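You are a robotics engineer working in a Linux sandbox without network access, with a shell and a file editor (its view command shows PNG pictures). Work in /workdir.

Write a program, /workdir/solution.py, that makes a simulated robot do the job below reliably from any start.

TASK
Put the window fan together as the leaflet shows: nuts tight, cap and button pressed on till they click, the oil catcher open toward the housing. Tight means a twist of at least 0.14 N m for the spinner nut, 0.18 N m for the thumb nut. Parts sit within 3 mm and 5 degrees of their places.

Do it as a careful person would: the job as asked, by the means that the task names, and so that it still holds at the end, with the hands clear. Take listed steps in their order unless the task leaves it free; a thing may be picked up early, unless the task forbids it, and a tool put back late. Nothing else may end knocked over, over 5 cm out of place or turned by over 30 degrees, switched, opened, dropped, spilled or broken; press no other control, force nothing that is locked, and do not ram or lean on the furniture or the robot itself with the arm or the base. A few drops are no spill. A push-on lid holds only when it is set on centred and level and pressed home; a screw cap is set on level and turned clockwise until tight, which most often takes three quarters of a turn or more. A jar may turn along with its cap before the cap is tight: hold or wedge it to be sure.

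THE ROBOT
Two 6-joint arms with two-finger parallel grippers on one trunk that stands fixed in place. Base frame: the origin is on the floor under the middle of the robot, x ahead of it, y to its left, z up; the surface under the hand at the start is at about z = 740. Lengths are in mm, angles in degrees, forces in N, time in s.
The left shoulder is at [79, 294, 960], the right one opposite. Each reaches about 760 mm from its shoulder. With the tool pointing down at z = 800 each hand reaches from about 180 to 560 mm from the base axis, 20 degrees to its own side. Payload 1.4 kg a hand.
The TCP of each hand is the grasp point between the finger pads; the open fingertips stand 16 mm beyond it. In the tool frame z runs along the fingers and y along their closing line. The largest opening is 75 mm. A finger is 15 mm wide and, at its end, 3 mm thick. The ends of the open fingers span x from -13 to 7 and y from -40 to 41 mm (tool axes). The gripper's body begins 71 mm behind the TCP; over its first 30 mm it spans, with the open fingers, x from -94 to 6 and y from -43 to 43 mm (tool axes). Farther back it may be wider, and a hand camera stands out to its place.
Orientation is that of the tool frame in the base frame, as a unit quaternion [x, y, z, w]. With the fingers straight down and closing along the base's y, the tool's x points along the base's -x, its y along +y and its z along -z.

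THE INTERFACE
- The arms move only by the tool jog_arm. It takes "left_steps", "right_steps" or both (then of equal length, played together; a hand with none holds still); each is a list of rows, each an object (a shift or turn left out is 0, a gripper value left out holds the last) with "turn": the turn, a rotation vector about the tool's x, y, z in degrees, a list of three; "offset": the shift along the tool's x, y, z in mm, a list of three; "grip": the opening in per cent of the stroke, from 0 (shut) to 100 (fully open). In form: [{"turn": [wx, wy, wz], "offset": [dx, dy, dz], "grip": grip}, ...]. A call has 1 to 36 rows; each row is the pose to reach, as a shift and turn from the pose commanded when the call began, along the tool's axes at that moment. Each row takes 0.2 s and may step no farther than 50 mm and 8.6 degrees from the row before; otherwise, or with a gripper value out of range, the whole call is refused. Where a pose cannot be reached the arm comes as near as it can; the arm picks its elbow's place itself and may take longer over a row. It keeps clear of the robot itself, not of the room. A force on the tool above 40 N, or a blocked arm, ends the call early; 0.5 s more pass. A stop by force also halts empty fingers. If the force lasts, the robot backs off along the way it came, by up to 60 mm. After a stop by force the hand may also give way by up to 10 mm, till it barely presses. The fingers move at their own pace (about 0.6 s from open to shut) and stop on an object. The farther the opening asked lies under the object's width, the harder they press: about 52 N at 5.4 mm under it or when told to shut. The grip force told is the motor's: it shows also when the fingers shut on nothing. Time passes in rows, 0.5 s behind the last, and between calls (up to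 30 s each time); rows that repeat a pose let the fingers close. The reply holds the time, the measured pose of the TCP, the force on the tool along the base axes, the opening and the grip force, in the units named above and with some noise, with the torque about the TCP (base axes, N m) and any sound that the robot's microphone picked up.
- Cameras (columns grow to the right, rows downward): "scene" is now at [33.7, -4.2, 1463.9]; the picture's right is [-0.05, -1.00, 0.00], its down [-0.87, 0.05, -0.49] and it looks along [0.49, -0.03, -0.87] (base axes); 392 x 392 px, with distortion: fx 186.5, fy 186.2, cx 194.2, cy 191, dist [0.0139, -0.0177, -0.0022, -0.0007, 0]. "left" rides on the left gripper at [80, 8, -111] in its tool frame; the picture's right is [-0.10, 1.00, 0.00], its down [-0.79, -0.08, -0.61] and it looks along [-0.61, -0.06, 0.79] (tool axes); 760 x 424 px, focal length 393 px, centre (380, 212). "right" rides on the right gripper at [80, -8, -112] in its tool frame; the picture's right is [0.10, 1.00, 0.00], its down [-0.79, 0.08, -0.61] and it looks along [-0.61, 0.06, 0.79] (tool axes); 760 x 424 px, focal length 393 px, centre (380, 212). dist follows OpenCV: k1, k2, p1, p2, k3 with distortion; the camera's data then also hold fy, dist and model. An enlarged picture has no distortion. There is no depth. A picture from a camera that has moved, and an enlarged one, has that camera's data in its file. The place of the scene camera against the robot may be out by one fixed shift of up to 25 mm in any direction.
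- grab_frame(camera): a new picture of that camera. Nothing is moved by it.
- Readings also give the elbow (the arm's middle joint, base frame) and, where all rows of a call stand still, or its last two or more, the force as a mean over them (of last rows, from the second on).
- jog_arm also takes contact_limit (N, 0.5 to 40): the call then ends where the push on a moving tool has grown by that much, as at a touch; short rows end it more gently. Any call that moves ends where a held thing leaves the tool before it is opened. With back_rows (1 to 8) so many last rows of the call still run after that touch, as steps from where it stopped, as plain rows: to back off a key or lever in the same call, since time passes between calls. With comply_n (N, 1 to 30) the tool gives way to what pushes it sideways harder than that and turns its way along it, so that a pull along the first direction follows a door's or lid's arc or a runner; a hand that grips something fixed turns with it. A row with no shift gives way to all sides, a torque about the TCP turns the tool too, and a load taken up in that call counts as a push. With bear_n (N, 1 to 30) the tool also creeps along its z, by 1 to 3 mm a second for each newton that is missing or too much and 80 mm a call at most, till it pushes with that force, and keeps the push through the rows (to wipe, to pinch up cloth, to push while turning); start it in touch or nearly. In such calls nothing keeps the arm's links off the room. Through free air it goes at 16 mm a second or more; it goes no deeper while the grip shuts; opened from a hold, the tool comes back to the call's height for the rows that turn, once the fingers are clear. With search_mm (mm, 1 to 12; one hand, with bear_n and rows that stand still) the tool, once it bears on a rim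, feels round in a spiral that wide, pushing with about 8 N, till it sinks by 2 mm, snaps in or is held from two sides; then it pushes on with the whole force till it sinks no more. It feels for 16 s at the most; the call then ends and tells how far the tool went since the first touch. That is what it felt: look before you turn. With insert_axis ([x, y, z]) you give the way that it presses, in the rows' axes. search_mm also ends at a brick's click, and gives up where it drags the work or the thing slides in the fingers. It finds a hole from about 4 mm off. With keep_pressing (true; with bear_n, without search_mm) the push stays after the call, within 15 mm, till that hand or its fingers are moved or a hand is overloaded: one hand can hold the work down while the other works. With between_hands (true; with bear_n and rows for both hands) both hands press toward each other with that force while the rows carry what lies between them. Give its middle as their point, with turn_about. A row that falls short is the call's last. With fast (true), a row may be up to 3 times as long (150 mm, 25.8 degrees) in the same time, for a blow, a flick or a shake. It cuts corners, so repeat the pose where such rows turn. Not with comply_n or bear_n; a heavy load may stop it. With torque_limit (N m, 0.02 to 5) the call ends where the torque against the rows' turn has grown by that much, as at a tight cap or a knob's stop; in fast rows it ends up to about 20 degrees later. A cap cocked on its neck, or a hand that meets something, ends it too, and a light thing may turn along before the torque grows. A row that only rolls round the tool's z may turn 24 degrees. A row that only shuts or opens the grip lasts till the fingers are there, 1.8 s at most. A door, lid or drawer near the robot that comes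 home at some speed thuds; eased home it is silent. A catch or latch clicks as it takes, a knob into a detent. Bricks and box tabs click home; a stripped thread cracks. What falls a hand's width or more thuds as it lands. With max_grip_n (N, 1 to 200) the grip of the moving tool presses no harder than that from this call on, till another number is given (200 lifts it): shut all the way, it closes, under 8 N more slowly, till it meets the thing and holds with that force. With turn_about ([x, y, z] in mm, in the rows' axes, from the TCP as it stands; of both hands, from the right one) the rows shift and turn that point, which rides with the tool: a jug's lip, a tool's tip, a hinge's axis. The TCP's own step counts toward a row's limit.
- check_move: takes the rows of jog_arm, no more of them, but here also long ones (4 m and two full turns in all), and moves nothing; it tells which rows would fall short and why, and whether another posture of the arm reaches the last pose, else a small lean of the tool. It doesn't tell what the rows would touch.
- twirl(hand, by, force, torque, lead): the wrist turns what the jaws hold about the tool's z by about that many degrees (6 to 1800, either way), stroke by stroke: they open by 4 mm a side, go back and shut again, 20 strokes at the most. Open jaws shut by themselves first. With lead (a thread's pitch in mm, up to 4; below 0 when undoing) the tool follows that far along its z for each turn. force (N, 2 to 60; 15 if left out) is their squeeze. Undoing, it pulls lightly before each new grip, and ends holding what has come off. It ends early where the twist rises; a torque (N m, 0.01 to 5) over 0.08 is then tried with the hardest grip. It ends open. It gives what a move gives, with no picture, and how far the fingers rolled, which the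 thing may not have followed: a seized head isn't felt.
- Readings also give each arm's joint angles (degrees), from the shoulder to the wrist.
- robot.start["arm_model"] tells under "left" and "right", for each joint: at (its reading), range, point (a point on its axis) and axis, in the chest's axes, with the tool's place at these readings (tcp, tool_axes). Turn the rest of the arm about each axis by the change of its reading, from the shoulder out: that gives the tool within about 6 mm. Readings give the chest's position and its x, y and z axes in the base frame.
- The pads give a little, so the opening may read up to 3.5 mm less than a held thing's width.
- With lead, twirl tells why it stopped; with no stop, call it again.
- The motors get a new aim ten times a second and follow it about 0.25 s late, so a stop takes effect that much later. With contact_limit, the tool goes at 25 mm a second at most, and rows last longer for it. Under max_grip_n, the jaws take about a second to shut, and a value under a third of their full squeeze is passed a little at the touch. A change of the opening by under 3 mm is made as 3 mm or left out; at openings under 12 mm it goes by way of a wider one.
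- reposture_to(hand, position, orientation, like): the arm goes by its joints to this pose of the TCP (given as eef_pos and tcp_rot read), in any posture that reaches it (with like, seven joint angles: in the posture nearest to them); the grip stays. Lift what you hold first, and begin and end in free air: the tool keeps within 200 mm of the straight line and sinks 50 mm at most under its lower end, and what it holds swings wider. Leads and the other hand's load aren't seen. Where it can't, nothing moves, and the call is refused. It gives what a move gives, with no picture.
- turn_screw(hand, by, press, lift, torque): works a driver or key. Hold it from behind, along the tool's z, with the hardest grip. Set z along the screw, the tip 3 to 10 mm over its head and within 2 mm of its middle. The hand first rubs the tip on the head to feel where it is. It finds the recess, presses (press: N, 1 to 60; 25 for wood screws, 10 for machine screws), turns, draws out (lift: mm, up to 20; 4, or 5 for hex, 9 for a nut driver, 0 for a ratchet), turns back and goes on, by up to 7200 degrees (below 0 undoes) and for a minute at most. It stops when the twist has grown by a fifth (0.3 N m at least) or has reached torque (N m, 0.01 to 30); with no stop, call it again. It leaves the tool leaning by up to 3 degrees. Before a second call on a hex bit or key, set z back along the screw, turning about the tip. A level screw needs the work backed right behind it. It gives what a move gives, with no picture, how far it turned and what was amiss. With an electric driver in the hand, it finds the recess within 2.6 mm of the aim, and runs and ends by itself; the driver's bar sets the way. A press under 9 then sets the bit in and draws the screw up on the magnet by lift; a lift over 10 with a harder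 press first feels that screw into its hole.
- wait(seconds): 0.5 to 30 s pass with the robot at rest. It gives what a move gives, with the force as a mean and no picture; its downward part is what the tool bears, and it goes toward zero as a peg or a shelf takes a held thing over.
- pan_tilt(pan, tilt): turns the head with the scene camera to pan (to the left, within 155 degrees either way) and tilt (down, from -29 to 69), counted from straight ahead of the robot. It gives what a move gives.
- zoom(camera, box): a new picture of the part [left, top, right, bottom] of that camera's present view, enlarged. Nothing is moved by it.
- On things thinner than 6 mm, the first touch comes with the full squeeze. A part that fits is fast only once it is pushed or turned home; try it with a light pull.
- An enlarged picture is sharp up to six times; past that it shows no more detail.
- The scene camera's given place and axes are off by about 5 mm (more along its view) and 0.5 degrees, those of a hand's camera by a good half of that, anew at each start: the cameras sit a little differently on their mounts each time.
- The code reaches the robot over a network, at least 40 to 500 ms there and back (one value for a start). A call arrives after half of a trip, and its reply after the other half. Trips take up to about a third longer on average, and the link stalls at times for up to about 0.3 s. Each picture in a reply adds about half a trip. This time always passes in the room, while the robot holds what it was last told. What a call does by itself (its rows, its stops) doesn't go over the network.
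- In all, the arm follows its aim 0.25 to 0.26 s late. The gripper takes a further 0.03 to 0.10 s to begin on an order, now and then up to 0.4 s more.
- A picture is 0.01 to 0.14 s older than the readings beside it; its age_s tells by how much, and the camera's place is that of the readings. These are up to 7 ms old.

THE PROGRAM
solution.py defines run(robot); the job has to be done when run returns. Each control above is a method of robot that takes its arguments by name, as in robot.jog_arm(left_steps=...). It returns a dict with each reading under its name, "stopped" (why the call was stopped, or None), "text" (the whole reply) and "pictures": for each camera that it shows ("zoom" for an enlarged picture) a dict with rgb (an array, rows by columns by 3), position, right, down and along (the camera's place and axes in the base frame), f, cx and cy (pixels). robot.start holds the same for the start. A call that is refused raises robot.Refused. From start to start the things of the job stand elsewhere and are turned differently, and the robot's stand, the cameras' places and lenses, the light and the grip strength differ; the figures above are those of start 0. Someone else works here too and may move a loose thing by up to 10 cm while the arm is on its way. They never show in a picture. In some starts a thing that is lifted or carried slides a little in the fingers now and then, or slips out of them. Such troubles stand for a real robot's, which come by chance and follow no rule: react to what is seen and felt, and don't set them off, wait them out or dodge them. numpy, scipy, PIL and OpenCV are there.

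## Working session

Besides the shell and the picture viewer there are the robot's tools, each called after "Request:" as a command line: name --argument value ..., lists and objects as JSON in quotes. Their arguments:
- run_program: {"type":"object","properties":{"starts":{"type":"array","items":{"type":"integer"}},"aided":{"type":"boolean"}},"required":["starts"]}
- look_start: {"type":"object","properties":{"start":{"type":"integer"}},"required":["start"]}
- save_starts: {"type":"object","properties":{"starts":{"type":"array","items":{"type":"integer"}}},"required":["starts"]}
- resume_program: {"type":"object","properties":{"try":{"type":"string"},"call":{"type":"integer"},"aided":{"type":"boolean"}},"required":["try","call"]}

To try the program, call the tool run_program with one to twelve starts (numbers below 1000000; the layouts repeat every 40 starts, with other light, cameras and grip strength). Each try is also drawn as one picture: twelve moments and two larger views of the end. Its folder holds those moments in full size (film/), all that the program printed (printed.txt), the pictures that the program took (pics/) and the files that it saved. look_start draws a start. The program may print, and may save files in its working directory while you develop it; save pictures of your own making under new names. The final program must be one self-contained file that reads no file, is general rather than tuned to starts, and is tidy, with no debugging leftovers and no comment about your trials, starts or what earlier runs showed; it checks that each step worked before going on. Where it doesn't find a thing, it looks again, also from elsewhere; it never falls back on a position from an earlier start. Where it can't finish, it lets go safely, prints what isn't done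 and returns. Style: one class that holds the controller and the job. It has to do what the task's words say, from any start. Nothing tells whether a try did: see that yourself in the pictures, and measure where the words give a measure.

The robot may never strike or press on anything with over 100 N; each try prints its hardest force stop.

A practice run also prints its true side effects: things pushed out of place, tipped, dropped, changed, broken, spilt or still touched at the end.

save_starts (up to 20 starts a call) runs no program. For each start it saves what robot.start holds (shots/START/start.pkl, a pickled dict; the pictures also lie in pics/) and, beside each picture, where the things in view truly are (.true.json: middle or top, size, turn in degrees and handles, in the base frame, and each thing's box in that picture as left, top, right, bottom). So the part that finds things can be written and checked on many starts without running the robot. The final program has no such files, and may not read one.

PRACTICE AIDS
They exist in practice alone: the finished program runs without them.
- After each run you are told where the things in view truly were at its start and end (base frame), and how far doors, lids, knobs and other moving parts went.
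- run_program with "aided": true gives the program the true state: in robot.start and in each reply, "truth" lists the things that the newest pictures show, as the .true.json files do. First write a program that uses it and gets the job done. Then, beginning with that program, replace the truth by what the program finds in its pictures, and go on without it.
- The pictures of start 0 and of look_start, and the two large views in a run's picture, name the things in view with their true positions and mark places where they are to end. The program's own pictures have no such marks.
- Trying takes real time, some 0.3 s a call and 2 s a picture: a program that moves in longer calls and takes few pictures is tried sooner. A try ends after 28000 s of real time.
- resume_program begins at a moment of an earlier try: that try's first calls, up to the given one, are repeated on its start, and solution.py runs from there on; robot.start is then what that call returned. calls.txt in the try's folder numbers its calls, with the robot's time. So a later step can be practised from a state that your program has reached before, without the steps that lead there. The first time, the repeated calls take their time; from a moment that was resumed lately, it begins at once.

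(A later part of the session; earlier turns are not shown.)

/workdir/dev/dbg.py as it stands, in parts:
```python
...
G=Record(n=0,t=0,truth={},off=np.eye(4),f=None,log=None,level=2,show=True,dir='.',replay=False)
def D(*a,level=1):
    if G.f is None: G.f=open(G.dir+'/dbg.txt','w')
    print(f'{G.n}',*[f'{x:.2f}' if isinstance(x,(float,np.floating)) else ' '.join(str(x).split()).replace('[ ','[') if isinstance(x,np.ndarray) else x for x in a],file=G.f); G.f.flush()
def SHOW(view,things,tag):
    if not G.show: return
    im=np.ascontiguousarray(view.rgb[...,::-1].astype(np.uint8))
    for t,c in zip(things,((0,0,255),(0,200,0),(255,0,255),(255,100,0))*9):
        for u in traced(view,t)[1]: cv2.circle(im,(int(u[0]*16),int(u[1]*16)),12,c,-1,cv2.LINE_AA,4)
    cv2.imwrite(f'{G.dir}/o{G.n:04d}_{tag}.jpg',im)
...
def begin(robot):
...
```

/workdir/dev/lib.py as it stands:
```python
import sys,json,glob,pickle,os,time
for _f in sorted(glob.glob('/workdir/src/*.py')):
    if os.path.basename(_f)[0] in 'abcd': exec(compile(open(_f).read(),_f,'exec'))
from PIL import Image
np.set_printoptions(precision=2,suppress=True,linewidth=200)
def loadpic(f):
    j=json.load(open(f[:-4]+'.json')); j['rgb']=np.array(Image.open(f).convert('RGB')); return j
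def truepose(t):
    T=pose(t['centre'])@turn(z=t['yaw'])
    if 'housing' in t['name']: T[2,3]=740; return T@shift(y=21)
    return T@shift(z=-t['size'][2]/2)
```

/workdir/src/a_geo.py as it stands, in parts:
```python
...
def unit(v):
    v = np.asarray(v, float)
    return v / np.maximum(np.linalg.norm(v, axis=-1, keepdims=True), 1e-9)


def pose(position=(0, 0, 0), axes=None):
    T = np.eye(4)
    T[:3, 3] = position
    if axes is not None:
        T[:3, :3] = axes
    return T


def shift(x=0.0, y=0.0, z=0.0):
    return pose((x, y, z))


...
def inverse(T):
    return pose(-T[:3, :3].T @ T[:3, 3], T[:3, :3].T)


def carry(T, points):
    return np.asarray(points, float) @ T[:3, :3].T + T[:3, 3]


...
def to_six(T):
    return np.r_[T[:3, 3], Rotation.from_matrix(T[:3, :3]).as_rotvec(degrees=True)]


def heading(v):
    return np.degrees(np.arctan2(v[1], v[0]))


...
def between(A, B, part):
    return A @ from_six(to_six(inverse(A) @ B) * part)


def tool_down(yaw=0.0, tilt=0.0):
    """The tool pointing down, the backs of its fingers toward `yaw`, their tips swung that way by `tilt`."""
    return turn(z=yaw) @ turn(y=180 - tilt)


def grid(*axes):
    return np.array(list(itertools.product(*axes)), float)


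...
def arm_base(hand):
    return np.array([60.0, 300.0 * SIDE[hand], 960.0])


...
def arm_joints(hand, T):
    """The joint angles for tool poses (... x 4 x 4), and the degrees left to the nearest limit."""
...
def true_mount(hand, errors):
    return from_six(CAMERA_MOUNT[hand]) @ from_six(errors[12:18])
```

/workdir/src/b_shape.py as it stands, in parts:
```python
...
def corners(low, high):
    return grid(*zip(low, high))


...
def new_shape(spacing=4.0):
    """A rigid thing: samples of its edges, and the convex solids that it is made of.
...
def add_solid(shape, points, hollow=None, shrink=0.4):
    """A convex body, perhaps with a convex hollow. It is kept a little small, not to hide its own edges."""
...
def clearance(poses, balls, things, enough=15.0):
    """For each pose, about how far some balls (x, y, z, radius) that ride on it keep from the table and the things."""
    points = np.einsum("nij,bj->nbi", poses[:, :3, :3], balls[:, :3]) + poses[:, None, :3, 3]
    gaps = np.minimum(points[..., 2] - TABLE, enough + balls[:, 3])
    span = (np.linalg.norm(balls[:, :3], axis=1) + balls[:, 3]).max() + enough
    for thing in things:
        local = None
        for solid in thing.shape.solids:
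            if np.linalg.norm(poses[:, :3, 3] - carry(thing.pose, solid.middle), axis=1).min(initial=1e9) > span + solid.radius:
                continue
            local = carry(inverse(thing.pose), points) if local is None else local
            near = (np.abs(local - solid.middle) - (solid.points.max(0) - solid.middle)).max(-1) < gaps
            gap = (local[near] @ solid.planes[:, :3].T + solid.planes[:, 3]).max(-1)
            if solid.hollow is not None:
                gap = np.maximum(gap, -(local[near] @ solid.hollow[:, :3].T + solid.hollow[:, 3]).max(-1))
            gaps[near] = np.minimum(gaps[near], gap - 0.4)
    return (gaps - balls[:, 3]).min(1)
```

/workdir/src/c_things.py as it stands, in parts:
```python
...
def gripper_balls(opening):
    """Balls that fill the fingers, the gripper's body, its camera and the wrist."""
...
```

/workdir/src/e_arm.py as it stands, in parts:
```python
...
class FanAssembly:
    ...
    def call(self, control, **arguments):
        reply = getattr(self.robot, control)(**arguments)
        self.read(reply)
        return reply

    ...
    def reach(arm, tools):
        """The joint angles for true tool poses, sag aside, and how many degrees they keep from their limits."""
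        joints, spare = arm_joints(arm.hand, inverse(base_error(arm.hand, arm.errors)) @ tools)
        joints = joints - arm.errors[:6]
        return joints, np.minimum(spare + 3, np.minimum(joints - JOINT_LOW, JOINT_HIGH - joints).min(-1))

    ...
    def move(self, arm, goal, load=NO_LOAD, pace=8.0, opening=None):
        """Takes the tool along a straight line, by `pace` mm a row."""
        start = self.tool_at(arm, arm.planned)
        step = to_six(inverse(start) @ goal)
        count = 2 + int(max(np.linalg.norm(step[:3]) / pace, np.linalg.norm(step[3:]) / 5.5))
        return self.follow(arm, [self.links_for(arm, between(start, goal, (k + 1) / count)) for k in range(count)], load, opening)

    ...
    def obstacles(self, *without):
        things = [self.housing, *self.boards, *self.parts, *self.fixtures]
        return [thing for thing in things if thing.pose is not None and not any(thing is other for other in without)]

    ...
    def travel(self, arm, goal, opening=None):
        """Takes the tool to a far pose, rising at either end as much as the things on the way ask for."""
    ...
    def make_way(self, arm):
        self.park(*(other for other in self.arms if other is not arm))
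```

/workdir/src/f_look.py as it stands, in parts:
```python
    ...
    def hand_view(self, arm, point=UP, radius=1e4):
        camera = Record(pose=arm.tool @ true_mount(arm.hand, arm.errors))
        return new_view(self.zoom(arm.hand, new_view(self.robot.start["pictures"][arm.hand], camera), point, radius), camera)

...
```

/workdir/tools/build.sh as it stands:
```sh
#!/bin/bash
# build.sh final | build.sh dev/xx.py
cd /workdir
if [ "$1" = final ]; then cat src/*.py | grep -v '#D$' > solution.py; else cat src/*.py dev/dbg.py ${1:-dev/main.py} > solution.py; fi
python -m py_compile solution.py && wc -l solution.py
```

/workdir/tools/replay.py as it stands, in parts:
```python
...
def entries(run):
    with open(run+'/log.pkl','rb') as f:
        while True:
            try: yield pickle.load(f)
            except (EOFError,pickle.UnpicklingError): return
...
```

View /workdir/tmp/m.png

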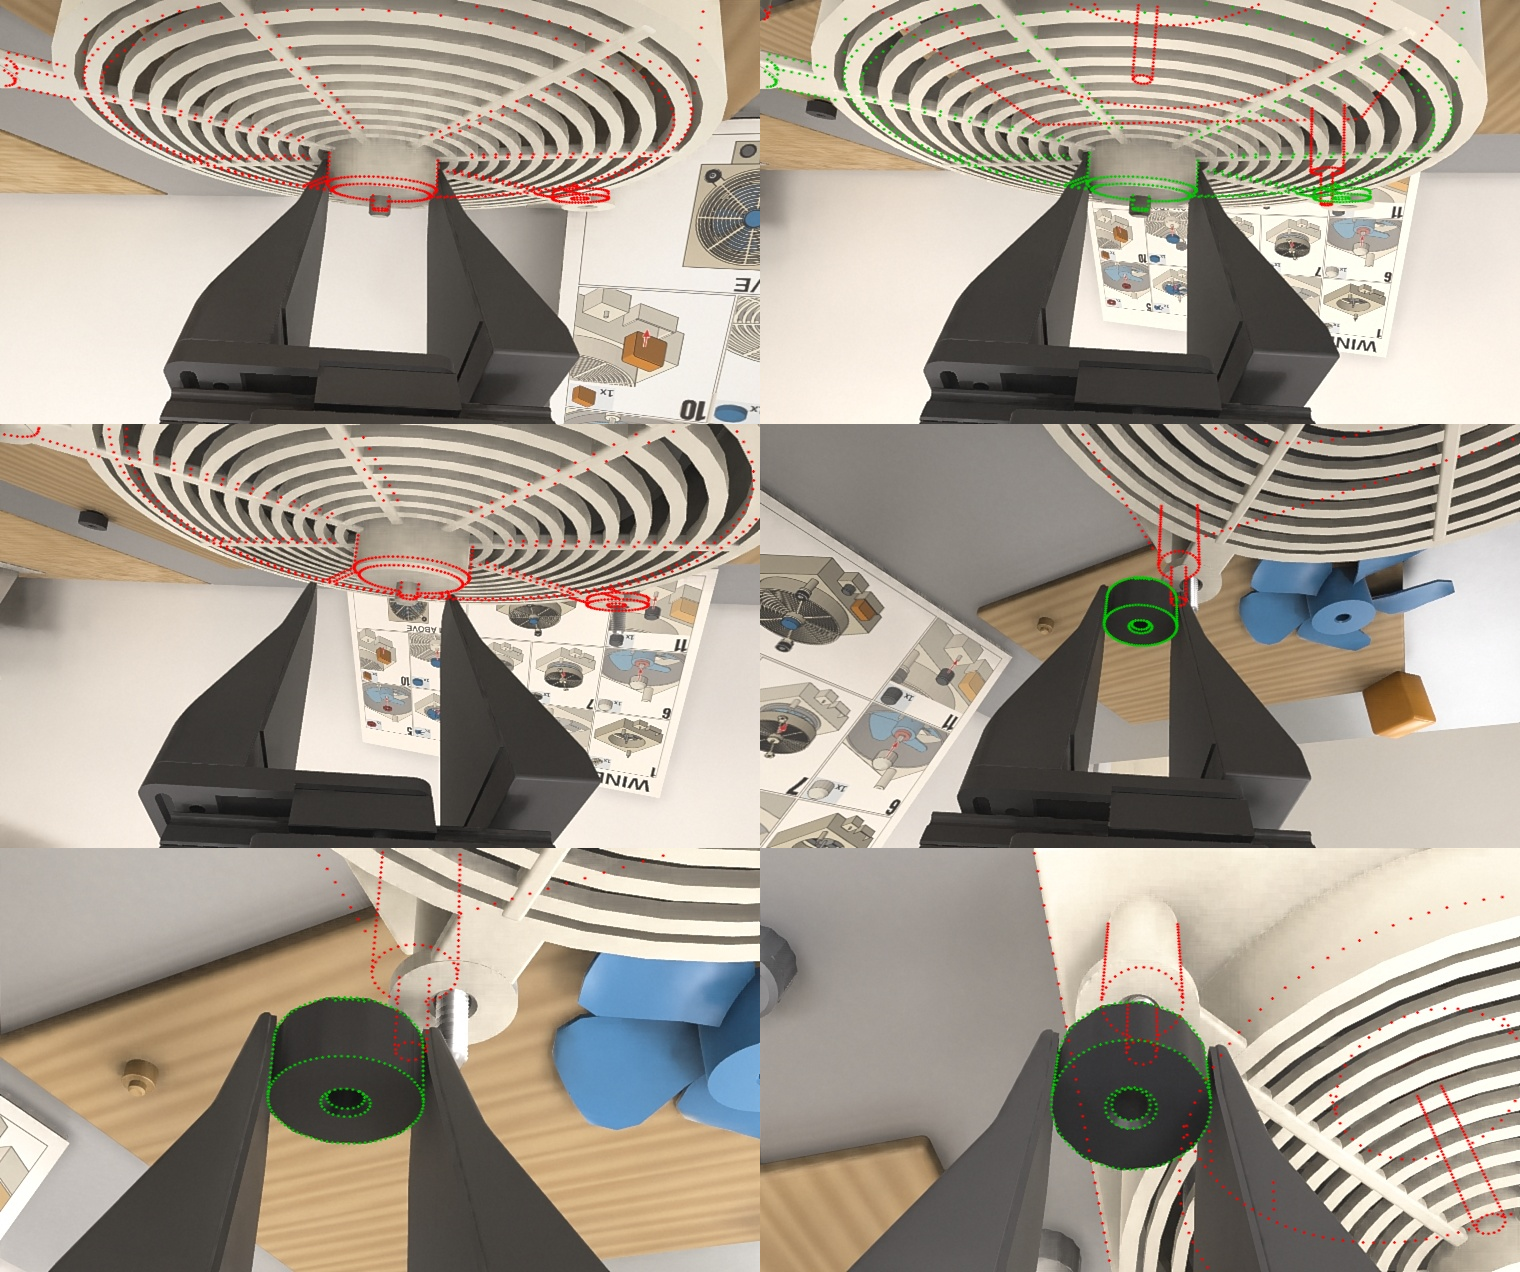

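```bash
cd /workdir && export OMP_NUM_THREADS=1 && python - <<'E'
import sys; sys.path.insert(0,'tools'); sys.path.insert(0,'dev')
from lib import *
from replay import entries
for n,(name,kw,r) in enumerate(entries('runs/010_start5')):
    if n in (71,72,73,545,546,547,548,676,507,670,463,462):
        h='left' if 'left_steps' in kw else 'right'
        T=pose(r[h+'_eef_pos'],Rotation.from_quat(r[h+'_tcp_rot']).as_matrix())
        B=gripper_balls(r[h+'_grip_width']); P=carry(T,B[:,:3])
        k=(P[:,0]-B[:,3]).argmin()
        print(n,h,T[:3,3],'z',T[:3,2],'x',T[:3,0],r[h+'_joint angles'],'elbow',r[h+'_elbow'],'minx',P[k],B[k],'cam',carry(T,(80,0,-112)),r[h+'_contact_force'],r[h+'_wrist_torque'])
    if n==72: print(r['text'])
E
```

```text
71 right [ 335.8 -143.2  800.7] z [ 0.17  0.06 -0.98] x [-0.98 -0.04 -0.17] [27.0, 21.9, 0.0, 121.4, 26.4, 91.2, 24.4] elbow [165.0, -245.8, 1205.0] minx [ 220.75 -133.26  898.17] [  96.04   21.   -114.77    3.  ] cam [ 238.04 -153.4   897.04] [18.7, 0.3, 16.0] [0.03, 0.13, -0.06]
72 right [ 324.7 -143.7  801. ] z [ 0.16  0.06 -0.99] x [-0.99 -0.04 -0.16] [27.5, 20.6, 0.0, 123.2, 26.5, 90.9, 24.8] elbow [160.2, -247.8, 1207.1] minx [ 210.99 -133.98  900.06] [  96.04   21.   -114.77    3.  ] cam [ 228.31 -154.09  898.7 ] [17.6, -0.2, 16.4] [0.03, 0.12, -0.05]
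t: 155.9
left_eef_pos: [170.6, 499.0, 1081.0]
left_tcp_rot: [-0.497, 0.853, 0.087, 0.135]
left_contact_force: [1.1, 0.8, 0.8]
left_wrist_torque: [0.0, 0.0, 0.04]
left_grip_width: 75.1
left_grasp_force: 0.1
left_joint angles: [-60.3, -12.4, 0.0, 91.6, 82.3, 90.8, 0.0]
left_elbow: [41.9, 268.0, 1218.1]
right_eef_pos: [324.7, -143.7, 801.0]
right_tcp_rot: [-0.023, 0.996, 0.03, 0.079]
right_contact_force: [17.6, -0.2, 16.4]
right_wrist_torque: [0.03, 0.12, -0.05]
right_grip_width: 13.3
right_grasp_force: 0.1
right_joint angles: [27.5, 20.6, 0.0, 123.2, 26.5, 90.9, 24.8]
right_elbow: [160.2, -247.8, 1207.1]
right hand out of reach, approached as far as the arm can: row 4 (row 4: the arm would meet the robot's body; short by 7.0 mm and 0.0 degrees)
right joints allow a turn about the tool's z of: [0.0, 0.0]
chest position: [0.4, 0.2, 960.1]
chest axes: [[1.0, 0.0, -0.0002], [0.0, 1.0, -0.0001], [0.0002, 0.0001, 1.0]]
head pan, tilt: [0.0, 60.0]
73 right [ 324.8 -143.7  801. ] z [ 0.16  0.06 -0.99] x [-0.99 -0.04 -0.16] [27.5, 20.6, 0.0, 123.2, 26.5, 90.9, 24.8] elbow [160.2, -247.8, 1207.1] minx [ 210.89 -133.98  899.83] [  96.04   21.   -114.77    3.  ] cam [ 228.21 -154.09  898.5 ] [18.6, -0.1, 16.5] [-0.02, 0.13, -0.02]
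462 right [ 313.8 -207.2  859.3] z [-0.05  0.06 -1.  ] x [-0.73  0.68  0.07] [10.4, 13.1, 0.0, 119.3, 49.6, 86.5, 53.3] elbow [138.9, -285.9, 1217.0] minx [ 234.85 -163.46  980.5 ] [  96.04  -21.   -114.77    3.  ] cam [ 260.76 -158.89  976.76] [-1.4, 2.7, 3.9] [-0.17, 0.16, 0.05]
463 right [ 312.5 -205.6  859.5] z [-0.04  0.07 -1.  ] x [-0.62  0.78  0.08] [9.6, 11.6, 0.0, 121.4, 48.9, 85.8, 61.5] elbow [132.1, -287.9, 1218.7] minx [ 242.   -151.09  981.54] [  96.04  -21.   -114.77    3.  ] cam [ 268.27 -150.53  977.63] [1.5, 2.9, 2.7] [0.17, 0.39, 0.88]
507 right [ 407.4 -137.3  873.3] z [-0.01 -0.02 -1.  ] x [ 0.59 -0.81  0.01] [31.9, 27.7, 0.0, 94.7, 58.6, 90.6, -94.3] elbow [180.9, -225.1, 1193.9] minx [321.85 -86.54 931.18] [-91.  40. -58.   5.] cam [ 455.73 -199.81  986.  ] [-0.2, -3.8, 9.0] [0.47, -0.14, 0.02]
545 left [291.7 -86.4 819.2] z [ 0.45 -0.01 -0.89] x [ 0.89 -0.02  0.45] [72.9, 38.2, 0.0, 101.0, 31.6, 115.1, -110.6] elbow [114.1, 125.3, 1167.0] minx [ 144.95  -82.26 1014.09] [ -44.    0. -240.   45.] cam [313.08 -86.63 955.17] [0.1, -0.3, -0.1] [0.0, 0.0, 0.0]
546 left [291.8 -86.6 816.6] z [ 0.45 -0.02 -0.89] x [ 0.89 -0.02  0.45] [72.9, 38.3, 0.0, 101.8, 30.1, 115.1, -110.6] elbow [114.1, 125.3, 1167.0] minx [ 144.32  -80.42 1010.89] [ -44.    0. -240.   45.] cam [312.67 -85.45 952.64] [0.1, 1.5, 0.1] [-0.02, 0.03, 0.0]
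547 left [291.8 -86.5 816.5] z [ 0.45 -0.02 -0.89] x [ 0.89 -0.02  0.45] [72.9, 38.3, 0.0, 101.8, 30.1, 115.1, -110.6] elbow [114.1, 125.3, 1167.0] minx [ 144.32  -80.32 1010.79] [ -44.    0. -240.   45.] cam [312.67 -85.35 952.54] [0.8, 0.9, 0.7] [-0.02, 0.04, 0.02]
548 left [291.7 -86.5 816.4] z [ 0.45 -0.02 -0.89] x [ 0.89 -0.02  0.45] [72.9, 38.3, 0.0, 101.8, 30.1, 115.1, -110.6] elbow [114.1, 125.3, 1167.0] minx [ 144.23  -80.12 1010.69] [ -44.    0. -240.   45.] cam [312.57 -85.45 952.44] [0.4, 0.3, 0.7] [0.04, 0.05, 0.01]
670 right [ 275.3 -166.5  791.2] z [-0.05  0.02 -1.  ] x [ 0.58 -0.81 -0.05] [39.9, 14.5, 0.0, 135.6, 31.4, 87.3, -85.9] elbow [126.0, -244.9, 1215.9] minx [ 192.67 -117.32  854.44] [-91.  40. -58.   5.] cam [ 327.74 -233.47  899.41] [-1.1, 1.9, 1.5] [0.17, -0.36, 0.01]
676 right [ 270.3 -169.4  786.1] z [-0.07  0.02 -1.  ] x [ 0.59 -0.8  -0.06] [39.6, 15.0, 0.0, 136.4, 31.0, 86.4, -86.8] elbow [128.0, -243.9, 1215.1] minx [ 188.65 -121.    851.19] [-91.  40. -58.   5.] cam [ 325.75 -235.92  893.08] [-2.1, 2.9, 32.0] [-0.16, -0.27, -0.03]
```

```bash
cd /workdir
cat > dev/t3.py <<'E'
def run(robot):
  try:
    s=begin(robot); rng=np.random.default_rng(int(robot.start['left_eef_pos'][0]*10)); out=[]
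    for part in s.parts:
        if part.pose is None or part.name in('red washer','brass spacer'): continue
        target=carry(part.pose,part.middle); arm=s.arms[0] if target[1]>s.housing.pose[1,3] else s.arms[1]; mount=true_mount(arm.hand,arm.errors)
        s.make_way(arm); b=heading(target-arm_base(arm.hand)); used=[]
        g=grid(range(-90,91,15),(-30,-15,0,15,30,40),(120+1.6*part.radius,170+1.6*part.radius))
        tools=np.array([pose(target-carry(tool_down(b+y,t)@mount,d*unit((0,-.25,1))))@tool_down(b+y,t) for y,t,d in g])
        tools=tools[(s.reach(arm,tools)[1]>8)&(clearance(tools,gripper_balls(75),s.obstacles(),60)>14)&(clearance(tools+shift(z=0)-np.eye(4),gripper_balls(75)+(0,0,0,0),s.fixtures,60)>14)]
        tools=np.array([T for T in tools if (carry(T,gripper_balls(75)[:,:3])[:,0]-gripper_balls(75)[:,3]).min()>205])
        for k in range(3 if len(tools) else 0):
            d=unit((tools@mount)[:,:3,3]-target)
            c=d[:,2].argmin() if k==0 else np.linalg.norm(d[:,None]-used,axis=2).min(1).argmax(); used.append(d[c])
            s.travel(arm,tools[c],75); v=s.hand_view(arm,target,1.3*part.radius+14); SHOW(v,[part],'p')
            out.append((part.name,part.pose,v.rgb.astype(np.uint8),v.camera.pose,v.f,v.centre,arm.tool,G.truth.get(part.name),G.off))
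            _pk.dump(out,open('views.pkl','wb'))
    arm=s.arms[1]; s.make_way(arm); s.travel(arm,shift(380,-150,950)@tool_down(0,0),30); res=[]
    for k in range(150):
        y,z,yaw,tilt=rng.uniform(-480,80),rng.uniform(750,900),rng.uniform(-150,170),rng.uniform(-30,45)
        A,B=(shift(x,y,z)@tool_down(yaw,tilt) for x in(400,120))
        if min(arm_joints('right',T)[1] for T in(A,between(A,B,.5)))<3: continue
        rows=[to_six(inverse(arm.aim)@T) for T in(A,B)]
        r=s.call('check_move',right_steps=[{'offset':v[:3].tolist(),'turn':v[3:].tolist()} for v in rows]); res.append((y,z,yaw,tilt,r['text']))
    _pk.dump(res,open('limits.pkl','wb'))
    def st(tag): D(tag,'aim',arm.aim[:3,3],'read',arm.reading[:3,3],'lag',arm_joints('right',arm.aim)[0]-arm.joints,G.t)
    st('before'); s.move(arm,shift(330,-150,1060)@tool_down(0,-10)); st('up'); s.move(arm,shift(520,-150,1000)@tool_down(0,-10)); st('beyond')
    for k in range(2):
        T=arm.reading if k==0 else shift(-30,0,-20)@arm.reading
        try: r=s.call('reposture_to',hand='right',position=T[:3,3].tolist(),orientation=Rotation.from_matrix(T[:3,:3]).as_quat().tolist()); arm.aim=T; arm.planned=arm.links
        except robot.Refused: pass
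        st('resync'); s.move(arm,shift(380,-150,950)@tool_down(0,0)); st('back')
  except Exception: D(_tb.format_exc())
E
tools/build.sh dev/t3.py; (top -b -d 20 -n 40 | grep -E '^top|python' > tmp/top.txt &)
```

```text
1463 solution.py
```

Request:
run_program --starts '[3,4,6,12]' --aided true

```text
start 3: the program ran to its end; ended at 421 s after 251 calls; force stops 0; side effects: none; picture: runs/011_start3/film.png
truly, at the start (base frame, mm): window fan housing middle [558.0, -53.0, 799.0], turned -88.0 degrees; brass spacer middle [312.0, 348.0, 746.0], turned 73.0 degrees; grease ring middle [673.0, 355.0, 774.0], turned -74.0 degrees; fan wheel middle [350.0, 189.0, 759.0], turned 159.0 degrees; red washer middle [674.0, 133.0, 760.0], turned -90.0 degrees; fan guard middle [621.0, -313.0, 780.0], turned -90.0 degrees; oil catcher middle [515.0, 179.0, 775.0], turned 99.0 degrees; spinner nut middle [412.0, -204.0, 763.0], turned -12.0 degrees; thumb nut middle [340.0, -243.0, 748.0], turned -1.0 degrees; thumb nut middle [467.0, -400.0, 758.0], turned 31.0 degrees; guard cap middle [356.0, -450.0, 746.0], turned -122.0 degrees; speed button middle [451.0, -278.0, 760.0], turned -70.0 degrees; fan wheel board middle [563.0, 237.0, 751.0], turned -90.0 degrees; fan guard board middle [566.0, -333.0, 745.0], turned -90.0 degrees
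truly, at the end (base frame, mm): window fan housing middle [558.0, -53.0, 799.0], turned -88.0 degrees; brass spacer middle [312.0, 348.0, 746.0], turned 73.0 degrees; grease ring middle [673.0, 355.0, 774.0], turned -74.0 degrees; fan wheel middle [350.0, 189.0, 759.0], turned 159.0 degrees; red washer middle [674.0, 133.0, 760.0], turned -90.0 degrees; fan guard middle [621.0, -313.0, 780.0], turned -90.0 degrees; oil catcher middle [515.0, 179.0, 775.0], turned 99.0 degrees; spinner nut middle [412.0, -204.0, 763.0], turned -12.0 degrees; thumb nut middle [340.0, -243.0, 748.0], turned -1.0 degrees; thumb nut middle [467.0, -400.0, 758.0], turned 31.0 degrees; guard cap middle [356.0, -450.0, 746.0], turned -122.0 degrees; speed button middle [451.0, -278.0, 760.0], turned -70.0 degrees; fan guard board middle [566.0, -333.0, 745.0], turned -90.0 degrees

start 4: the program ran to its end; ended at 386 s after 225 calls; force stops 0; side effects: none; picture: runs/011_start4/film.png
truly, at the start (base frame, mm): window fan housing middle [563.0, -4.0, 799.0], turned -86.0 degrees; brass spacer middle [422.0, 413.0, 756.0], turned -54.0 degrees; grease ring middle [630.0, 439.0, 775.0], turned 15.0 degrees; fan wheel middle [495.0, 197.0, 765.0], turned 93.0 degrees; red washer middle [674.0, 185.0, 760.0], turned -90.0 degrees; fan guard middle [608.0, -306.0, 780.0], turned 92.0 degrees; oil catcher middle [365.0, 222.0, 765.0], turned 63.0 degrees; spinner nut middle [425.0, -158.0, 763.0], turned -178.0 degrees; thumb nut middle [342.0, -303.0, 748.0], turned -79.0 degrees; thumb nut middle [468.0, -201.0, 758.0], turned -90.0 degrees; guard cap middle [422.0, -385.0, 756.0], turned -176.0 degrees; speed button middle [371.0, -182.0, 750.0], turned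 -1.0 degrees; fan guard board middle [564.0, -280.0, 745.0], turned -90.0 degrees; fan wheel board middle [564.0, 290.0, 751.0], turned -90.0 degrees; red lacquer tray middle [434.0, -735.0, 749.0], turned -90.0 degrees
truly, at the end (base frame, mm): window fan housing middle [563.0, -4.0, 799.0], turned -86.0 degrees; brass spacer middle [422.0, 413.0, 756.0], turned -54.0 degrees; grease ring middle [630.0, 439.0, 775.0], turned 15.0 degrees; fan wheel middle [495.0, 197.0, 765.0], turned 93.0 degrees; red washer middle [674.0, 185.0, 760.0], turned -90.0 degrees; fan guard middle [608.0, -306.0, 780.0], turned 92.0 degrees; oil catcher middle [365.0, 222.0, 765.0], turned 63.0 degrees; spinner nut middle [425.0, -158.0, 763.0], turned -178.0 degrees; thumb nut middle [342.0, -303.0, 748.0], turned -79.0 degrees; thumb nut middle [468.0, -201.0, 758.0], turned -90.0 degrees; guard cap middle [422.0, -385.0, 756.0], turned -176.0 degrees; speed button middle [371.0, -182.0, 750.0], turned -1.0 degrees; fan guard board middle [564.0, -280.0, 745.0], turned -90.0 degrees

start 6: the program ran to its end; ended at 397 s after 237 calls; force stops 0; side effects: none; picture: runs/011_start6/film.png
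truly, at the start (base frame, mm): window fan housing middle [553.0, 12.0, 799.0], turned -87.0 degrees; brass spacer middle [413.0, 404.0, 756.0], turned -31.0 degrees; grease ring middle [661.0, 381.0, 776.0], turned -132.0 degrees; fan wheel middle [421.0, 233.0, 765.0], turned 160.0 degrees; fan guard middle [636.0, -337.0, 780.0], turned -178.0 degrees; oil catcher middle [494.0, 391.0, 775.0], turned -89.0 degrees; spinner nut middle [405.0, -286.0, 763.0], turned 31.0 degrees; thumb nut middle [371.0, -153.0, 748.0], turned 70.0 degrees; thumb nut middle [342.0, -369.0, 748.0], turned 32.0 degrees; guard cap middle [490.0, -286.0, 756.0], turned 130.0 degrees; speed button middle [340.0, -213.0, 750.0], turned -170.0 degrees; red lacquer tray middle [434.0, -735.0, 749.0], turned -90.0 degrees; fan guard board middle [568.0, -263.0, 745.0], turned -89.0 degrees; fan wheel board middle [560.0, 307.0, 751.0], turned -89.0 degrees
truly, at the end (base frame, mm): window fan housing middle [553.0, 12.0, 799.0], turned -87.0 degrees; grease ring middle [661.0, 381.0, 776.0], turned -132.0 degrees; fan wheel middle [421.0, 233.0, 765.0], turned 160.0 degrees; red washer middle [672.0, 203.0, 760.0], turned -89.0 degrees; fan guard middle [636.0, -337.0, 780.0], turned -178.0 degrees; oil catcher middle [494.0, 391.0, 775.0], turned -89.0 degrees; spinner nut middle [405.0, -286.0, 763.0], turned 31.0 degrees; thumb nut middle [378.0, -57.0, 748.0], turned 71.0 degrees; thumb nut middle [342.0, -369.0, 748.0], turned 32.0 degrees; guard cap middle [490.0, -286.0, 756.0], turned 130.0 degrees; speed button middle [340.0, -213.0, 750.0], turned -170.0 degrees; fan guard board middle [568.0, -263.0, 745.0], turned -89.0 degrees

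start 12: the program ran to its end; ended at 496 s after 239 calls; force stops 0; side effects: none; picture: runs/011_start12/film.png
truly, at the start (base frame, mm): window fan housing middle [544.0, -95.0, 799.0], turned -90.0 degrees; brass spacer middle [315.0, 286.0, 746.0], turned 21.0 degrees; grease ring middle [656.0, 266.0, 776.0], turned 117.0 degrees; fan wheel middle [412.0, 139.0, 765.0], turned 142.0 degrees; fan guard middle [658.0, -463.0, 780.0], turned 81.0 degrees; oil catcher middle [438.0, 330.0, 775.0], turned -25.0 degrees; spinner nut middle [366.0, -322.0, 753.0], turned 86.0 degrees; thumb nut middle [358.0, -274.0, 748.0], turned 102.0 degrees; thumb nut middle [510.0, -397.0, 758.0], turned 171.0 degrees; guard cap middle [427.0, -524.0, 753.0], turned -111.0 degrees; speed button middle [450.0, -262.0, 760.0], turned 84.0 degrees; fan guard board middle [579.0, -369.0, 745.0], turned -88.0 degrees
truly, at the end (base frame, mm): window fan housing middle [544.0, -95.0, 799.0], turned -90.0 degrees; grease ring middle [656.0, 266.0, 776.0], turned 117.0 degrees; fan wheel middle [412.0, 139.0, 765.0], turned 142.0 degrees; red washer middle [672.0, 100.0, 760.0], turned -88.0 degrees; fan guard middle [658.0, -463.0, 780.0], turned 81.0 degrees; oil catcher middle [438.0, 330.0, 775.0], turned -25.0 degrees; spinner nut middle [366.0, -322.0, 753.0], turned 86.0 degrees; thumb nut middle [358.0, -274.0, 748.0], turned 102.0 degrees; thumb nut middle [510.0, -397.0, 758.0], turned 171.0 degrees; speed button middle [450.0, -262.0, 760.0], turned 84.0 degrees; fan guard board middle [579.0, -369.0, 745.0], turned -88.0 degrees; fan wheel board middle [558.0, 201.0, 751.0], turned -88.0 degrees
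```

```bash
cd /workdir; head -30 tmp/top.txt | cut -c1-100; for d in runs/011*; do echo $d; ls -l --time-style=+%T $d/o0016* $d/dbg.txt; tail -9 $d/dbg.txt | cut -c1-220; done
```

```text
top - 06:37:35 up  1:17,  0 users,  load average: 0.02, 0.03, 0.06
  444 root      20   0   43708  28660   5640 S   0.0   0.7   0:14.92 python3.13
top - 06:37:55 up  1:18,  0 users,  load average: 0.01, 0.03, 0.06
  444 root      20   0   43708  28660   5640 S   0.4   0.7   0:15.00 python3.13
top - 06:38:15 up  1:18,  0 users,  load average: 0.30, 0.09, 0.08
 2914 agent     20   0  597124 203404  57240 R   6.4   5.0   0:01.28 python3.13
 2920 agent     20   0  449436 130832  56972 S   4.1   3.2   0:00.82 python3.13
 2928 agent     20   0  434900 116008  56688 S   3.4   2.8   0:00.69 python3.13
 2925 agent     20   0  426020 105284  55260 S   3.2   2.6   0:00.65 python3.13
 2906 agent     20   0   19332  15660   8784 S   0.7   0.4   0:00.14 python3.13
 2915 agent     20   0   19152  15460   8780 S   0.5   0.4   0:00.11 python3.13
  444 root      20   0   43708  28660   5640 S   0.4   0.7   0:15.08 python3.13
 2923 agent     20   0   19100  15380   8740 S   0.4   0.4   0:00.08 python3.13
 2921 agent     20   0   18760  15056   8760 S   0.3   0.4   0:00.07 python3.13
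top - 06:38:35 up  1:18,  0 users,  load average: 1.72, 0.43, 0.19
 2920 agent     20   0  587828 199772  60944 S  45.8   4.9   0:09.99 python3.13
 2928 agent     20   0  584100 195808  60680 S  44.1   4.8   0:09.51 python3.13
 2925 agent     20   0  586028 197824  60792 S  43.0   4.8   0:09.26 python3.13
 2914 agent     20   0  584076 195660  60552 S  42.5   4.8   0:09.78 python3.13
 2921 agent     20   0   19152  15456   8760 S   0.4   0.4   0:00.15 python3.13
  444 root      20   0   43708  28660   5640 S   0.3   0.7   0:15.15 python3.13
 2923 agent     20   0   19292  15636   8740 S   0.3   0.4   0:00.14 python3.13
 2915 agent     20   0   19152  15548   8780 S   0.1   0.4   0:00.14 python3.13
 2906 agent     20   0   19792  16100   8784 S   0.1   0.4   0:00.16 python3.13
top - 06:38:55 up  1:19,  0 users,  load average: 1.23, 0.40, 0.18
 2920 agent     20   0  577024 189364  61040 R   6.9   4.6   0:11.38 python3.13
 2914 agent     20   0  576872 188804  60616 S   6.3   4.6   0:11.04 python3.13
 2925 agent     20   0  609144 221176  60856 S   5.2   5.4   0:10.31 python3.13
 2928 agent     20   0  605168 217096  60744 S   5.1   5.3   0:10.54 python3.13
 2915 agent     20   0   19700  16012   8780 S   0.3   0.4   0:00.21 python3.13
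runs/011_start12
-rw-r--r-- 1 agent agent  6269 06:42:37 runs/011_start12/dbg.txt
-rw-r--r-- 1 agent agent 54853 06:38:25 runs/011_start12/o0016_flat.jpg
51   sight right [33.89 39.87 76.31 45.23 20.54 -87.5 ] match 0.85 384.97 [1.85 0.43 0.79 -0.19 -0.52 -0.06]
51   errors [0.37 -0.49 -0.04 0.69 1.62 1.24 -4.53 11.42 -0.29 0.07 -0.03 0.01 -1.65 2.78 1.94 0.07 -0.15 -0.16] chi 0.64
232 before aim [386.93 -156.43 955.33] read [387.1 -158.5 946.9] lag [0.22 -0.81 -0.83 0.71 -0.27 -0.19] 430.80
233 up aim [420.38 -122.09 1045.92] read [421.2 -124. 1048.2] lag [0.12 0.1 0.45 -0.22 -0.36 0.27] 480.20
234 beyond aim [533.21 -164.18 920.86] read [530. -162.4 916.8] lag [-0.08 1.94 -4.91 2.26 0.61 -0.01] 484.80
235 resync aim [530. -162.4 916.8] read [529.1 -162. 916.3] lag [-0.05 0.6 -1.31 0.61 0.01 -0.16] 486.10
237 back aim [384.38 -158.94 953.07] read [388.6 -157.9 949.4] lag [0.16 -1. 0.64 0.43 0.28 0.48] 492.30
238 resync aim [358.6 -157.9 929.4] read [359. -158.9 927.1] lag [0.18 -1.12 0.86 -0.83 0.06 0.31] 493.70
239 back aim [388.96 -161.99 948.63] read [387.5 -160. 949.1] lag [-0.34 0.85 -1.05 0.87 -0.03 -0.43] 496.20
runs/011_start3
-rw-r--r-- 1 agent agent  8687 06:42:11 runs/011_start3/dbg.txt
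-rw-r--r-- 1 agent agent 43771 06:38:23 runs/011_start3/o0016_flat.jpg
247 TEXT ['stops so far: 1']
247 resync aim [529. -147.8 959.4] read [529.8 -146.8 956.2] lag [-0.08 -0.24 -0.32 0.43 0.02 0.03] 411.70
248 TEXT ['stops so far: 1']
249 TEXT ['stops so far: 1']
249 back aim [378.49 -171.45 952.02] read [375.1 -173.3 942.5] lag [0.16 -0.47 -1.82 0.94 0.17 0.18] 417.30
250 TEXT ['stops so far: 1']
250 resync aim [345.1 -173.3 922.5] read [346.2 -174.7 919.5] lag [0.2 -1.08 0.64 -0.43 -0.1 0.43] 418.30
251 TEXT ['stops so far: 1']
251 back aim [382.34 -173.16 947.52] read [381.4 -172.6 947.4] lag [-0.2 0.79 -1.1 0.87 -0.25 -0.48] 420.90
runs/011_start4
-rw-r--r-- 1 agent agent  6186 06:41:56 runs/011_start4/dbg.txt
-rw-r--r-- 1 agent agent 56150 06:38:21 runs/011_start4/o0016_flat.jpg
48   sight right [40.62 54.36 35.05 72.09 22.84 -88.17] match 0.86 451.54 [1.68 0.5 0.42 0.05 -0.21 0.03]
48   errors [-0.37 -0.02 -0.01 0.54 -1.84 0.48 -6.95 9.97 0.37 -0.42 -0.62 -0.01 0.07 -0.66 2.56 -0.08 0.17 -0.03] chi 0.48
219 before aim [391.27 -162.6 954.79] read [390. -163. 946.8] lag [-0.23 -0.69 -0.92 0.67 -0.37 0.39] 357.90
220 up aim [425.68 -124.85 1044.45] read [424. -129.1 1048.5] lag [0.36 0.78 -0.23 -0.36 -0.21 0.24] 373.10
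221 beyond aim [533.12 -165.71 918.54] read [532.2 -161.6 926.4] lag [-0.31 1.56 -1.23 0.58 0.44 -0.35] 377.10
222 resync aim [532.2 -161.6 926.4] read [530.6 -160.7 921.3] lag [-0.12 -0.32 -0.6 0.12 0.07 -0.11] 378.00
223 back aim [387.39 -161.42 952.22] read [389.7 -161.8 947.7] lag [0.36 -0.94 0.29 0.23 0.41 0.23] 382.70
224 resync aim [359.7 -161.8 927.7] read [360.5 -163.6 924.7] lag [0.41 -0.96 0.5 -0.43 0.23 0.4 ] 383.70
225 back aim [392.17 -165.22 947.67] read [391.4 -161.6 949. ] lag [-0.43 0.61 -0.51 0.59 0.17 -0.62] 385.70
runs/011_start6
-rw-r--r-- 1 agent agent  6062 06:41:58 runs/011_start6/dbg.txt
-rw-r--r-- 1 agent agent 59146 06:38:20 runs/011_start6/o0016_flat.jpg
50   sight right [42.4 70.34 20.45 74.67 24.08 -87.47] match 0.81 380.05 [-0.94 3.65 1.08 0.09 -0.06 0.11]
50   errors [-0.5 0.4 -1.06 -2.57 -2.85 1.41 -22.94 -13.02 4.18 -0.7 -0.53 -0.02 -0.18 2.47 1.13 -0.04 -0.1 -0.1 ] chi 0.99
231 before aim [391.11 -146.63 953.34] read [391.2 -145.8 945.7] lag [0.21 -0.67 -0.83 0.88 0.55 -0.63] 365.80
232 up aim [458.43 -93.48 1042.87] read [453.2 -98.8 1044.6] lag [0.14 1.28 -1.65 -0.42 -0.5 0.18] 384.60
233 beyond aim [528.36 -151.53 913.8 ] read [526.8 -147.3 914.1] lag [-0.26 1.28 -2.53 1.35 0.71 -0.28] 388.40
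234 resync aim [526.8 -147.3 914.1] read [526. -146.3 913.1] lag [-0.11 -0.17 0.08 -0.14 0.04 -0.12] 389.30
235 back aim [388.11 -147.79 951.28] read [392.1 -146.4 946.4] lag [0.23 -0.55 -0.17 1.22 0.5 0.45] 394.00
236 resync aim [362.1 -146.4 926.4] read [363.2 -148.3 923.6] lag [0.29 -0.88 0.51 -0.38 -0.06 0.4 ] 395.10
237 back aim [392.86 -151.55 946.41] read [392. -148.5 947.3] lag [-0.28 0.94 -1.1 1.1 0.39 -0.36] 397.10
```

```bash
cd /workdir && grep -h STOPPED runs/011*/dbg.txt; grep -h found runs/011*/dbg.txt | cut -c1-125 | awk '{print}' | grep -E 'spinner|washer|button|wheel|cap' ; python - <<'E'
import pickle,glob
R=sum((pickle.load(open(f,'rb')) for f in glob.glob('runs/011*/limits.pkl')),[])
print(len(R))
for r in R[:5]: print([round(x) for x in r[:4]],r[4])
E
```

```text
46 STOPPED stopped in row 20 (right hand): the arm was blocked; the commanded pose is now the measured one
16 found fan wheel 0.55 [407.5 150.1 765.3] tilt 1 dir -180 yaw -0.0 | err [2.4 1.2 0.3] tilt 0 yaw 142.0
16 found guard cap 0.81 [ 419.1 -514.7 752.5] tilt 27 dir -85 yaw -90.1 | err [-0.7 -0.7 -0.5] tilt 25 yaw -111.0
16 found spinner nut 0.50 [ 357.4 -311.6 753.1] tilt 0 dir 139 yaw 0.0 | err [-1.6 0.4 0.1] tilt 0 yaw 86.0
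16 found red washer 0.68 [671.7 111.1 752.5] tilt 0 dir 141 yaw 0.0 | err [ 6.6 1.2 -7.5] tilt 0 yaw -88.0
16 found speed button 0.48 [ 442.8 -252.1 760. ] tilt 0 dir -44 yaw -0.0 | err [-0.1 -0. 0. ] tilt 0 yaw 84.0
17 found fan wheel 0.51 [349.2 198.6 761.5] tilt 6 dir -175 yaw 0.6 | err [-0. -0.3 2.5] tilt 6 yaw 159.0
17 found guard cap 0.90 [ 356.8 -442.2 745.8] tilt 0 dir -8 yaw -0.0 | err [ 2.2 -2.1 -0.2] tilt 0 yaw -122.0
17 found spinner nut 0.66 [ 413.5 -195. 758.5] tilt 7 dir 147 yaw 149.9 | err [ 2.7 -0.8 -4.5] tilt 0 yaw -12.0
17 found red washer 0.73 [676.2 142.7 752.4] tilt 0 dir 82 yaw 0.0 | err [ 3.1 0.1 -7.6] tilt 0 yaw -90.0
17 found speed button 0.45 [ 450.9 -269.2 759.9] tilt 0 dir -3 yaw -0.0 | err [ 1.1 -1. -0.1] tilt 0 yaw -70.0
16 found fan wheel 0.55 [486.8 209.5 765.1] tilt 1 dir -155 yaw -0.0 | err [ 0.1 -0.2 0.1] tilt 0 yaw 93.0
16 found guard cap 0.94 [ 412.1 -373. 755.7] tilt 0 dir -16 yaw 0.0 | err [ 1.1 -1. -0.3] tilt 0 yaw -176.0
16 found spinner nut 0.73 [ 417. -146.1 758.3] tilt 6 dir 165 yaw 150.3 | err [ 1.9 -1. -4.7] tilt 0 yaw -178.0
16 found red washer 0.72 [664.6 198.1 760.4] tilt 0 dir 134 yaw -0.0 | err [-1.1 1.2 0.4] tilt 0 yaw -90.0
16 found speed button 0.47 [ 361.1 -169.5 749.8] tilt 0 dir -26 yaw 0.0 | err [ 0.1 -0.7 -0.2] tilt 0 yaw -1.0
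16 found fan wheel 0.56 [413. 228.5 765.3] tilt 1 dir -146 yaw -0.0 | err [1.7 2. 0.3] tilt 0 yaw 160.0
16 found guard cap 0.93 [ 481. -292.4 755.6] tilt 0 dir -42 yaw 0.0 | err [-0.6 -0.1 -0.4] tilt 0 yaw 130.0
16 found spinner nut 0.71 [ 397.7 -294.2 758.2] tilt 6 dir 139 yaw 120.3 | err [ 1.1 -1.7 -4.8] tilt 0 yaw 31.0
16 found red washer 0.75 [669.3 200.4 752.6] tilt 0 dir 180 yaw -0.0 | err [ 6.9 3.2 -7.4] tilt 0 yaw -89.0
16 found speed button 0.39 [ 331.1 -218.9 749.8] tilt 0 dir -42 yaw 0.0 | err [-0.2 0.7 -0.2] tilt 0 yaw -170.0
345
[-296, 869, -26, -13] right hand would fall short: row 2 (row 2: the arm would meet the robot's body; short by 60.0 mm and 0.0 degrees; no clear posture reaches the last pose from here)
[-133, 816, -7, 38] right hand would fall short: row 2 (row 2: the arm would meet the robot's body; short by 190.0 mm and 0.0 degrees; no clear posture reaches the last pose from here)
[-190, 855, -43, -7] right hand would fall short: row 2 (row 2: the arm would meet the robot's body; short by 53.0 mm and 0.0 degrees; no clear posture reaches the last pose from here)
[-464, 863, -42, 34] right hand would fall short: row 2 (row 2: the arm would meet the robot's body; short by 64.0 mm and 0.0 degrees; another posture of the arm reaches the last pose)
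[-465, 846, -148, -29] every row is in reach
```

```bash
cd /workdir && export OMP_NUM_THREADS=1 && cat > tools/l1.py <<'E'
import sys,re; sys.path.insert(0,'tools'); sys.path.insert(0,'dev')
from lib import *
R=sum((pickle.load(open(f,'rb')) for f in glob.glob('runs/011*/limits.pkl')),[])
S=[];free=[]
from collections import Counter
print(Counter(re.sub(r'[\d.]+ (mm|deg)','',r[4].split(';')[0]) for r in R))
for y,z,yaw,tilt,t in R:
    m=re.search(r"short: row 2 \(row 2: the arm would meet the robot's body; short by ([\d.]+) mm and ([\d.]+)",t)
    if m and float(m[2])<1: S.append(shift(120+float(m[1]),y,z)@tool_down(yaw,tilt))
    if 'every row' in t: free.append(shift(120,y,z)@tool_down(yaw,tilt))
S=np.array(S); S=S[(np.abs(S[:,1,3]+300)>90)]; print(len(S),len(free))
def gap(p,T):
    B=p[2:].reshape(-1,4); P=np.einsum('nij,bj->nbi',T[:,:3,:3],B[:,:3])+T[:,None,:3,3]
    d=np.stack([P[...,0]-p[0],P[...,2]-p[1],np.abs(P[...,1])-410],-1)
    return (np.linalg.norm(d.clip(0),axis=-1)+d.max(-1).clip(max=0)-B[:,3])
p0=np.r_[148,875,[80,0,-112,50],[-80,33,-72,40],[-80,-33,-72,40],[-5,33,-72,40],[-5,-33,-72,40],[0,0,0,30],[-44,0,-160,60]].astype(float)
f=lambda p:np.r_[gap(p,S).min(1),(p-p0)/30]
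r=least_squares(f,p0,loss='soft_l1',f_scale=2); print(r.x[:2]); print(r.x[2:].reshape(-1,4)); e=gap(r.x,S); print(np.percentile(e.min(1),[0,5,25,50,75,90,95,100]),np.bincount(e.argmin(1)))
for T,g in zip(S,e):
    if abs(g.min())>12: print(T[:3,3],T[:3,0],g.min(),g.argmin(),arm_joints('right',T)[0])
trunk=Record(pose=np.eye(4),shape=add_solid(new_shape(), corners((-200, -410, 700), (148, 410, 875))))
print(np.percentile(clearance(shift(z=200)@S,gripper_balls(30),[Record(pose=shift(z=200),shape=trunk.shape)],100),[0,5,25,50,75,90,95,100]))
from replay import entries
for n,(name,kw,r) in enumerate(entries('runs/011_start3')):
    if n in(44,45,46,47) and name=='jog_arm': print(n,r['t'],r['right_joint angles'],r['right_eef_pos'],r['right_contact_force'],len(kw['right_steps']))
    if n>47: break
E
python tools/l1.py; grep -E '^4[0-9] +sight' runs/011_start3/dbg.txt
```

```text
Counter({"right hand would fall short: row 2 (row 2: the arm would meet the robot's body": 304, 'every row is in reach': 28, 'right hand would fall short: row 2 (row 2: joint 6 at its end (1 is at the shoulder)': 13})
188 28
[132.9  844.76]
[[  92.94   -5.57 -123.6    40.27]
 [ -85.94   39.02  -62.22   39.06]
 [ -67.1   -26.73  -60.11   51.23]
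 [ -17.74   10.65  -45.66   65.9 ]
 [ -12.29  -15.85  -37.25   57.64]
 [  -3.68   -1.13    1.75   49.4 ]
 [ -44.      0.   -160.     60.  ]]
[-17.97 -11.97  -3.69   0.14   2.6    6.23  14.89  56.25] [40 23  3 55 24 43]
[ 184.   -463.86  863.01] [-0.62  0.55 -0.56] 25.402413965051082 3 [-57.12 -33.33 158.87  21.18  -8.58 -12.8 ]
[198.    15.11 803.19] [-0.05 -0.77 -0.63] -12.187554279983985 3 [ 61.41  12.77 142.73 -11.93 -15.31 -19.68]
[ 178.   -107.9   838.77] [-0.81 -0.04 -0.58] -13.362866358535399 3 [ 73.28  -9.56 149.55  26.32  33.32  66.08]
[183.    -5.05 812.62] [-0.91 -0.02 -0.42] -16.03889904823336 3 [ 72.37  17.67 124.38  29.55  23.29  69.53]
[167.   -52.29 790.06] [-0.78  0.52  0.33] -13.517487508011463 5 [ 45.98  22.01 133.72  27.85 -19.07  79.14]
[ 174.   -183.69  799.31] [-0.96 -0.26 -0.05] -12.521197380460038 3 [ 40.18  -0.46 150.63  27.41   1.13  24.99]
[ 177.   -390.05  894.67] [-0.29  0.66 -0.69] 18.51731109067459 5 [ -9.17 -57.25 159.28  50.33  35.62  48.05]
[164.    23.52 818.34] [-1.    0.03 -0.06] -15.431255500343354 3 [ 66.92  26.19 110.18  42.3    3.35  68.4 ]
[ 183.   -127.85  889.38] [-0.5  -0.7  -0.51] 20.38856221004253 5 [ 54.41 -30.66 150.11  30.21  -0.11  -0.19]
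[ 160.   -415.84  824.87] [-1.   -0.01  0.08] -17.974056273702796 5 [-36.38  -2.97 146.87  39.64   2.65 -36.71]
[ 209.   -187.07  844.06] [-0.73 -0.54 -0.41] 17.17532375119714 3 [ 37.25 -25.97 157.17  24.51   0.25   0.56]
[123.   -86.03 879.8 ] [-0.98  0.01 -0.2 ] -15.32573276263718 5 [ 71.4   -6.98 133.29  49.95  11.22  71.42]
[197.    61.37 798.62] [-0.07 -0.96 -0.28] -12.044192561057024 3 [ 69.02  30.76 108.16  25.19  -4.69 -16.02]
[ 227.   -183.85  885.94] [-0.82 -0.27 -0.51] 56.25449739257827 3 [ 39.73 -31.95 151.33  31.73  10.89  18.89]
[ 198.   -474.    786.14] [-0.01  0.88 -0.48] 17.54592678693068 4 [-43.81  -1.5  158.47   1.93  20.26  41.91]
[ 182.   -121.98  897.74] [-0.38 -0.74 -0.56] 25.242053874448196 5 [ 53.16 -33.61 150.65  29.43  -5.19  -7.77]
[ 126.   -183.9   883.54] [-0.67 -0.72  0.19] -13.035028160370125 5 [ 55.73  -5.66 135.63  60.68  -1.56   8.25]
[ 213.   -163.29  877.31] [-0.69 -0.31 -0.66] 24.734309333220786 0 [ 51.63 -40.79 160.55  22.69  17.68  21.55]
[ 209.   -189.12  829.46] [-0.86 -0.41 -0.3 ] 15.951891068587116 3 [ 37.11 -15.63 153.7   25.05   3.46  11.26]
[ 234.   -208.62  850.78] [-0.7  -0.42 -0.58] 12.904473925998168 0 [ 26.1  -36.76 163.68  17.89  -3.03  -4.29]
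[ 204.   -434.46  890.61] [-0.31  0.69 -0.66] 37.69843333259016 0 [-30.02 -43.11 157.75  30.02  22.52  28.38]
[-22.21 -12.16   0.84   8.25  14.81  18.18  19.27  44.34]
44 106.7 [2.5, 72.0, 0.0, 18.4, 87.4, 50.2, -107.5] [594.8, -202.7, 871.8] [2.2, 0.6, -0.2] 12
46 112.7 [16.7, 34.7, 0.0, 76.3, 51.4, 77.5, -66.2] [518.5, -166.0, 906.2] [-2.6, -0.2, -1.0] 20
42   sight right [33.52 42.04 55.26 66.39 11.38 35.72] match 0.87 436.73 [24.73 -8.96 -7.4 -4.11 -2.66 2.71]
45   sight right [2.66 71.22 19.93 86.52 -39.66 -107.43] match 0.92 380.81 [-1.19 9.04 -4.3 -1.11 0.02 -0.05]
47   sight right [16.55 34.72 76.39 51.28 -12.44 -66.12] match 0.87 430.79 [-11.74 37.8 48.05 6.23 1.7 0.36]
49   sight right [34.66 51.66 36.53 74.83 20.05 -91.26] match 0.89 414.43 [8.27 -6.57 1.1 -0.81 -1.07 -0.2 ]
```

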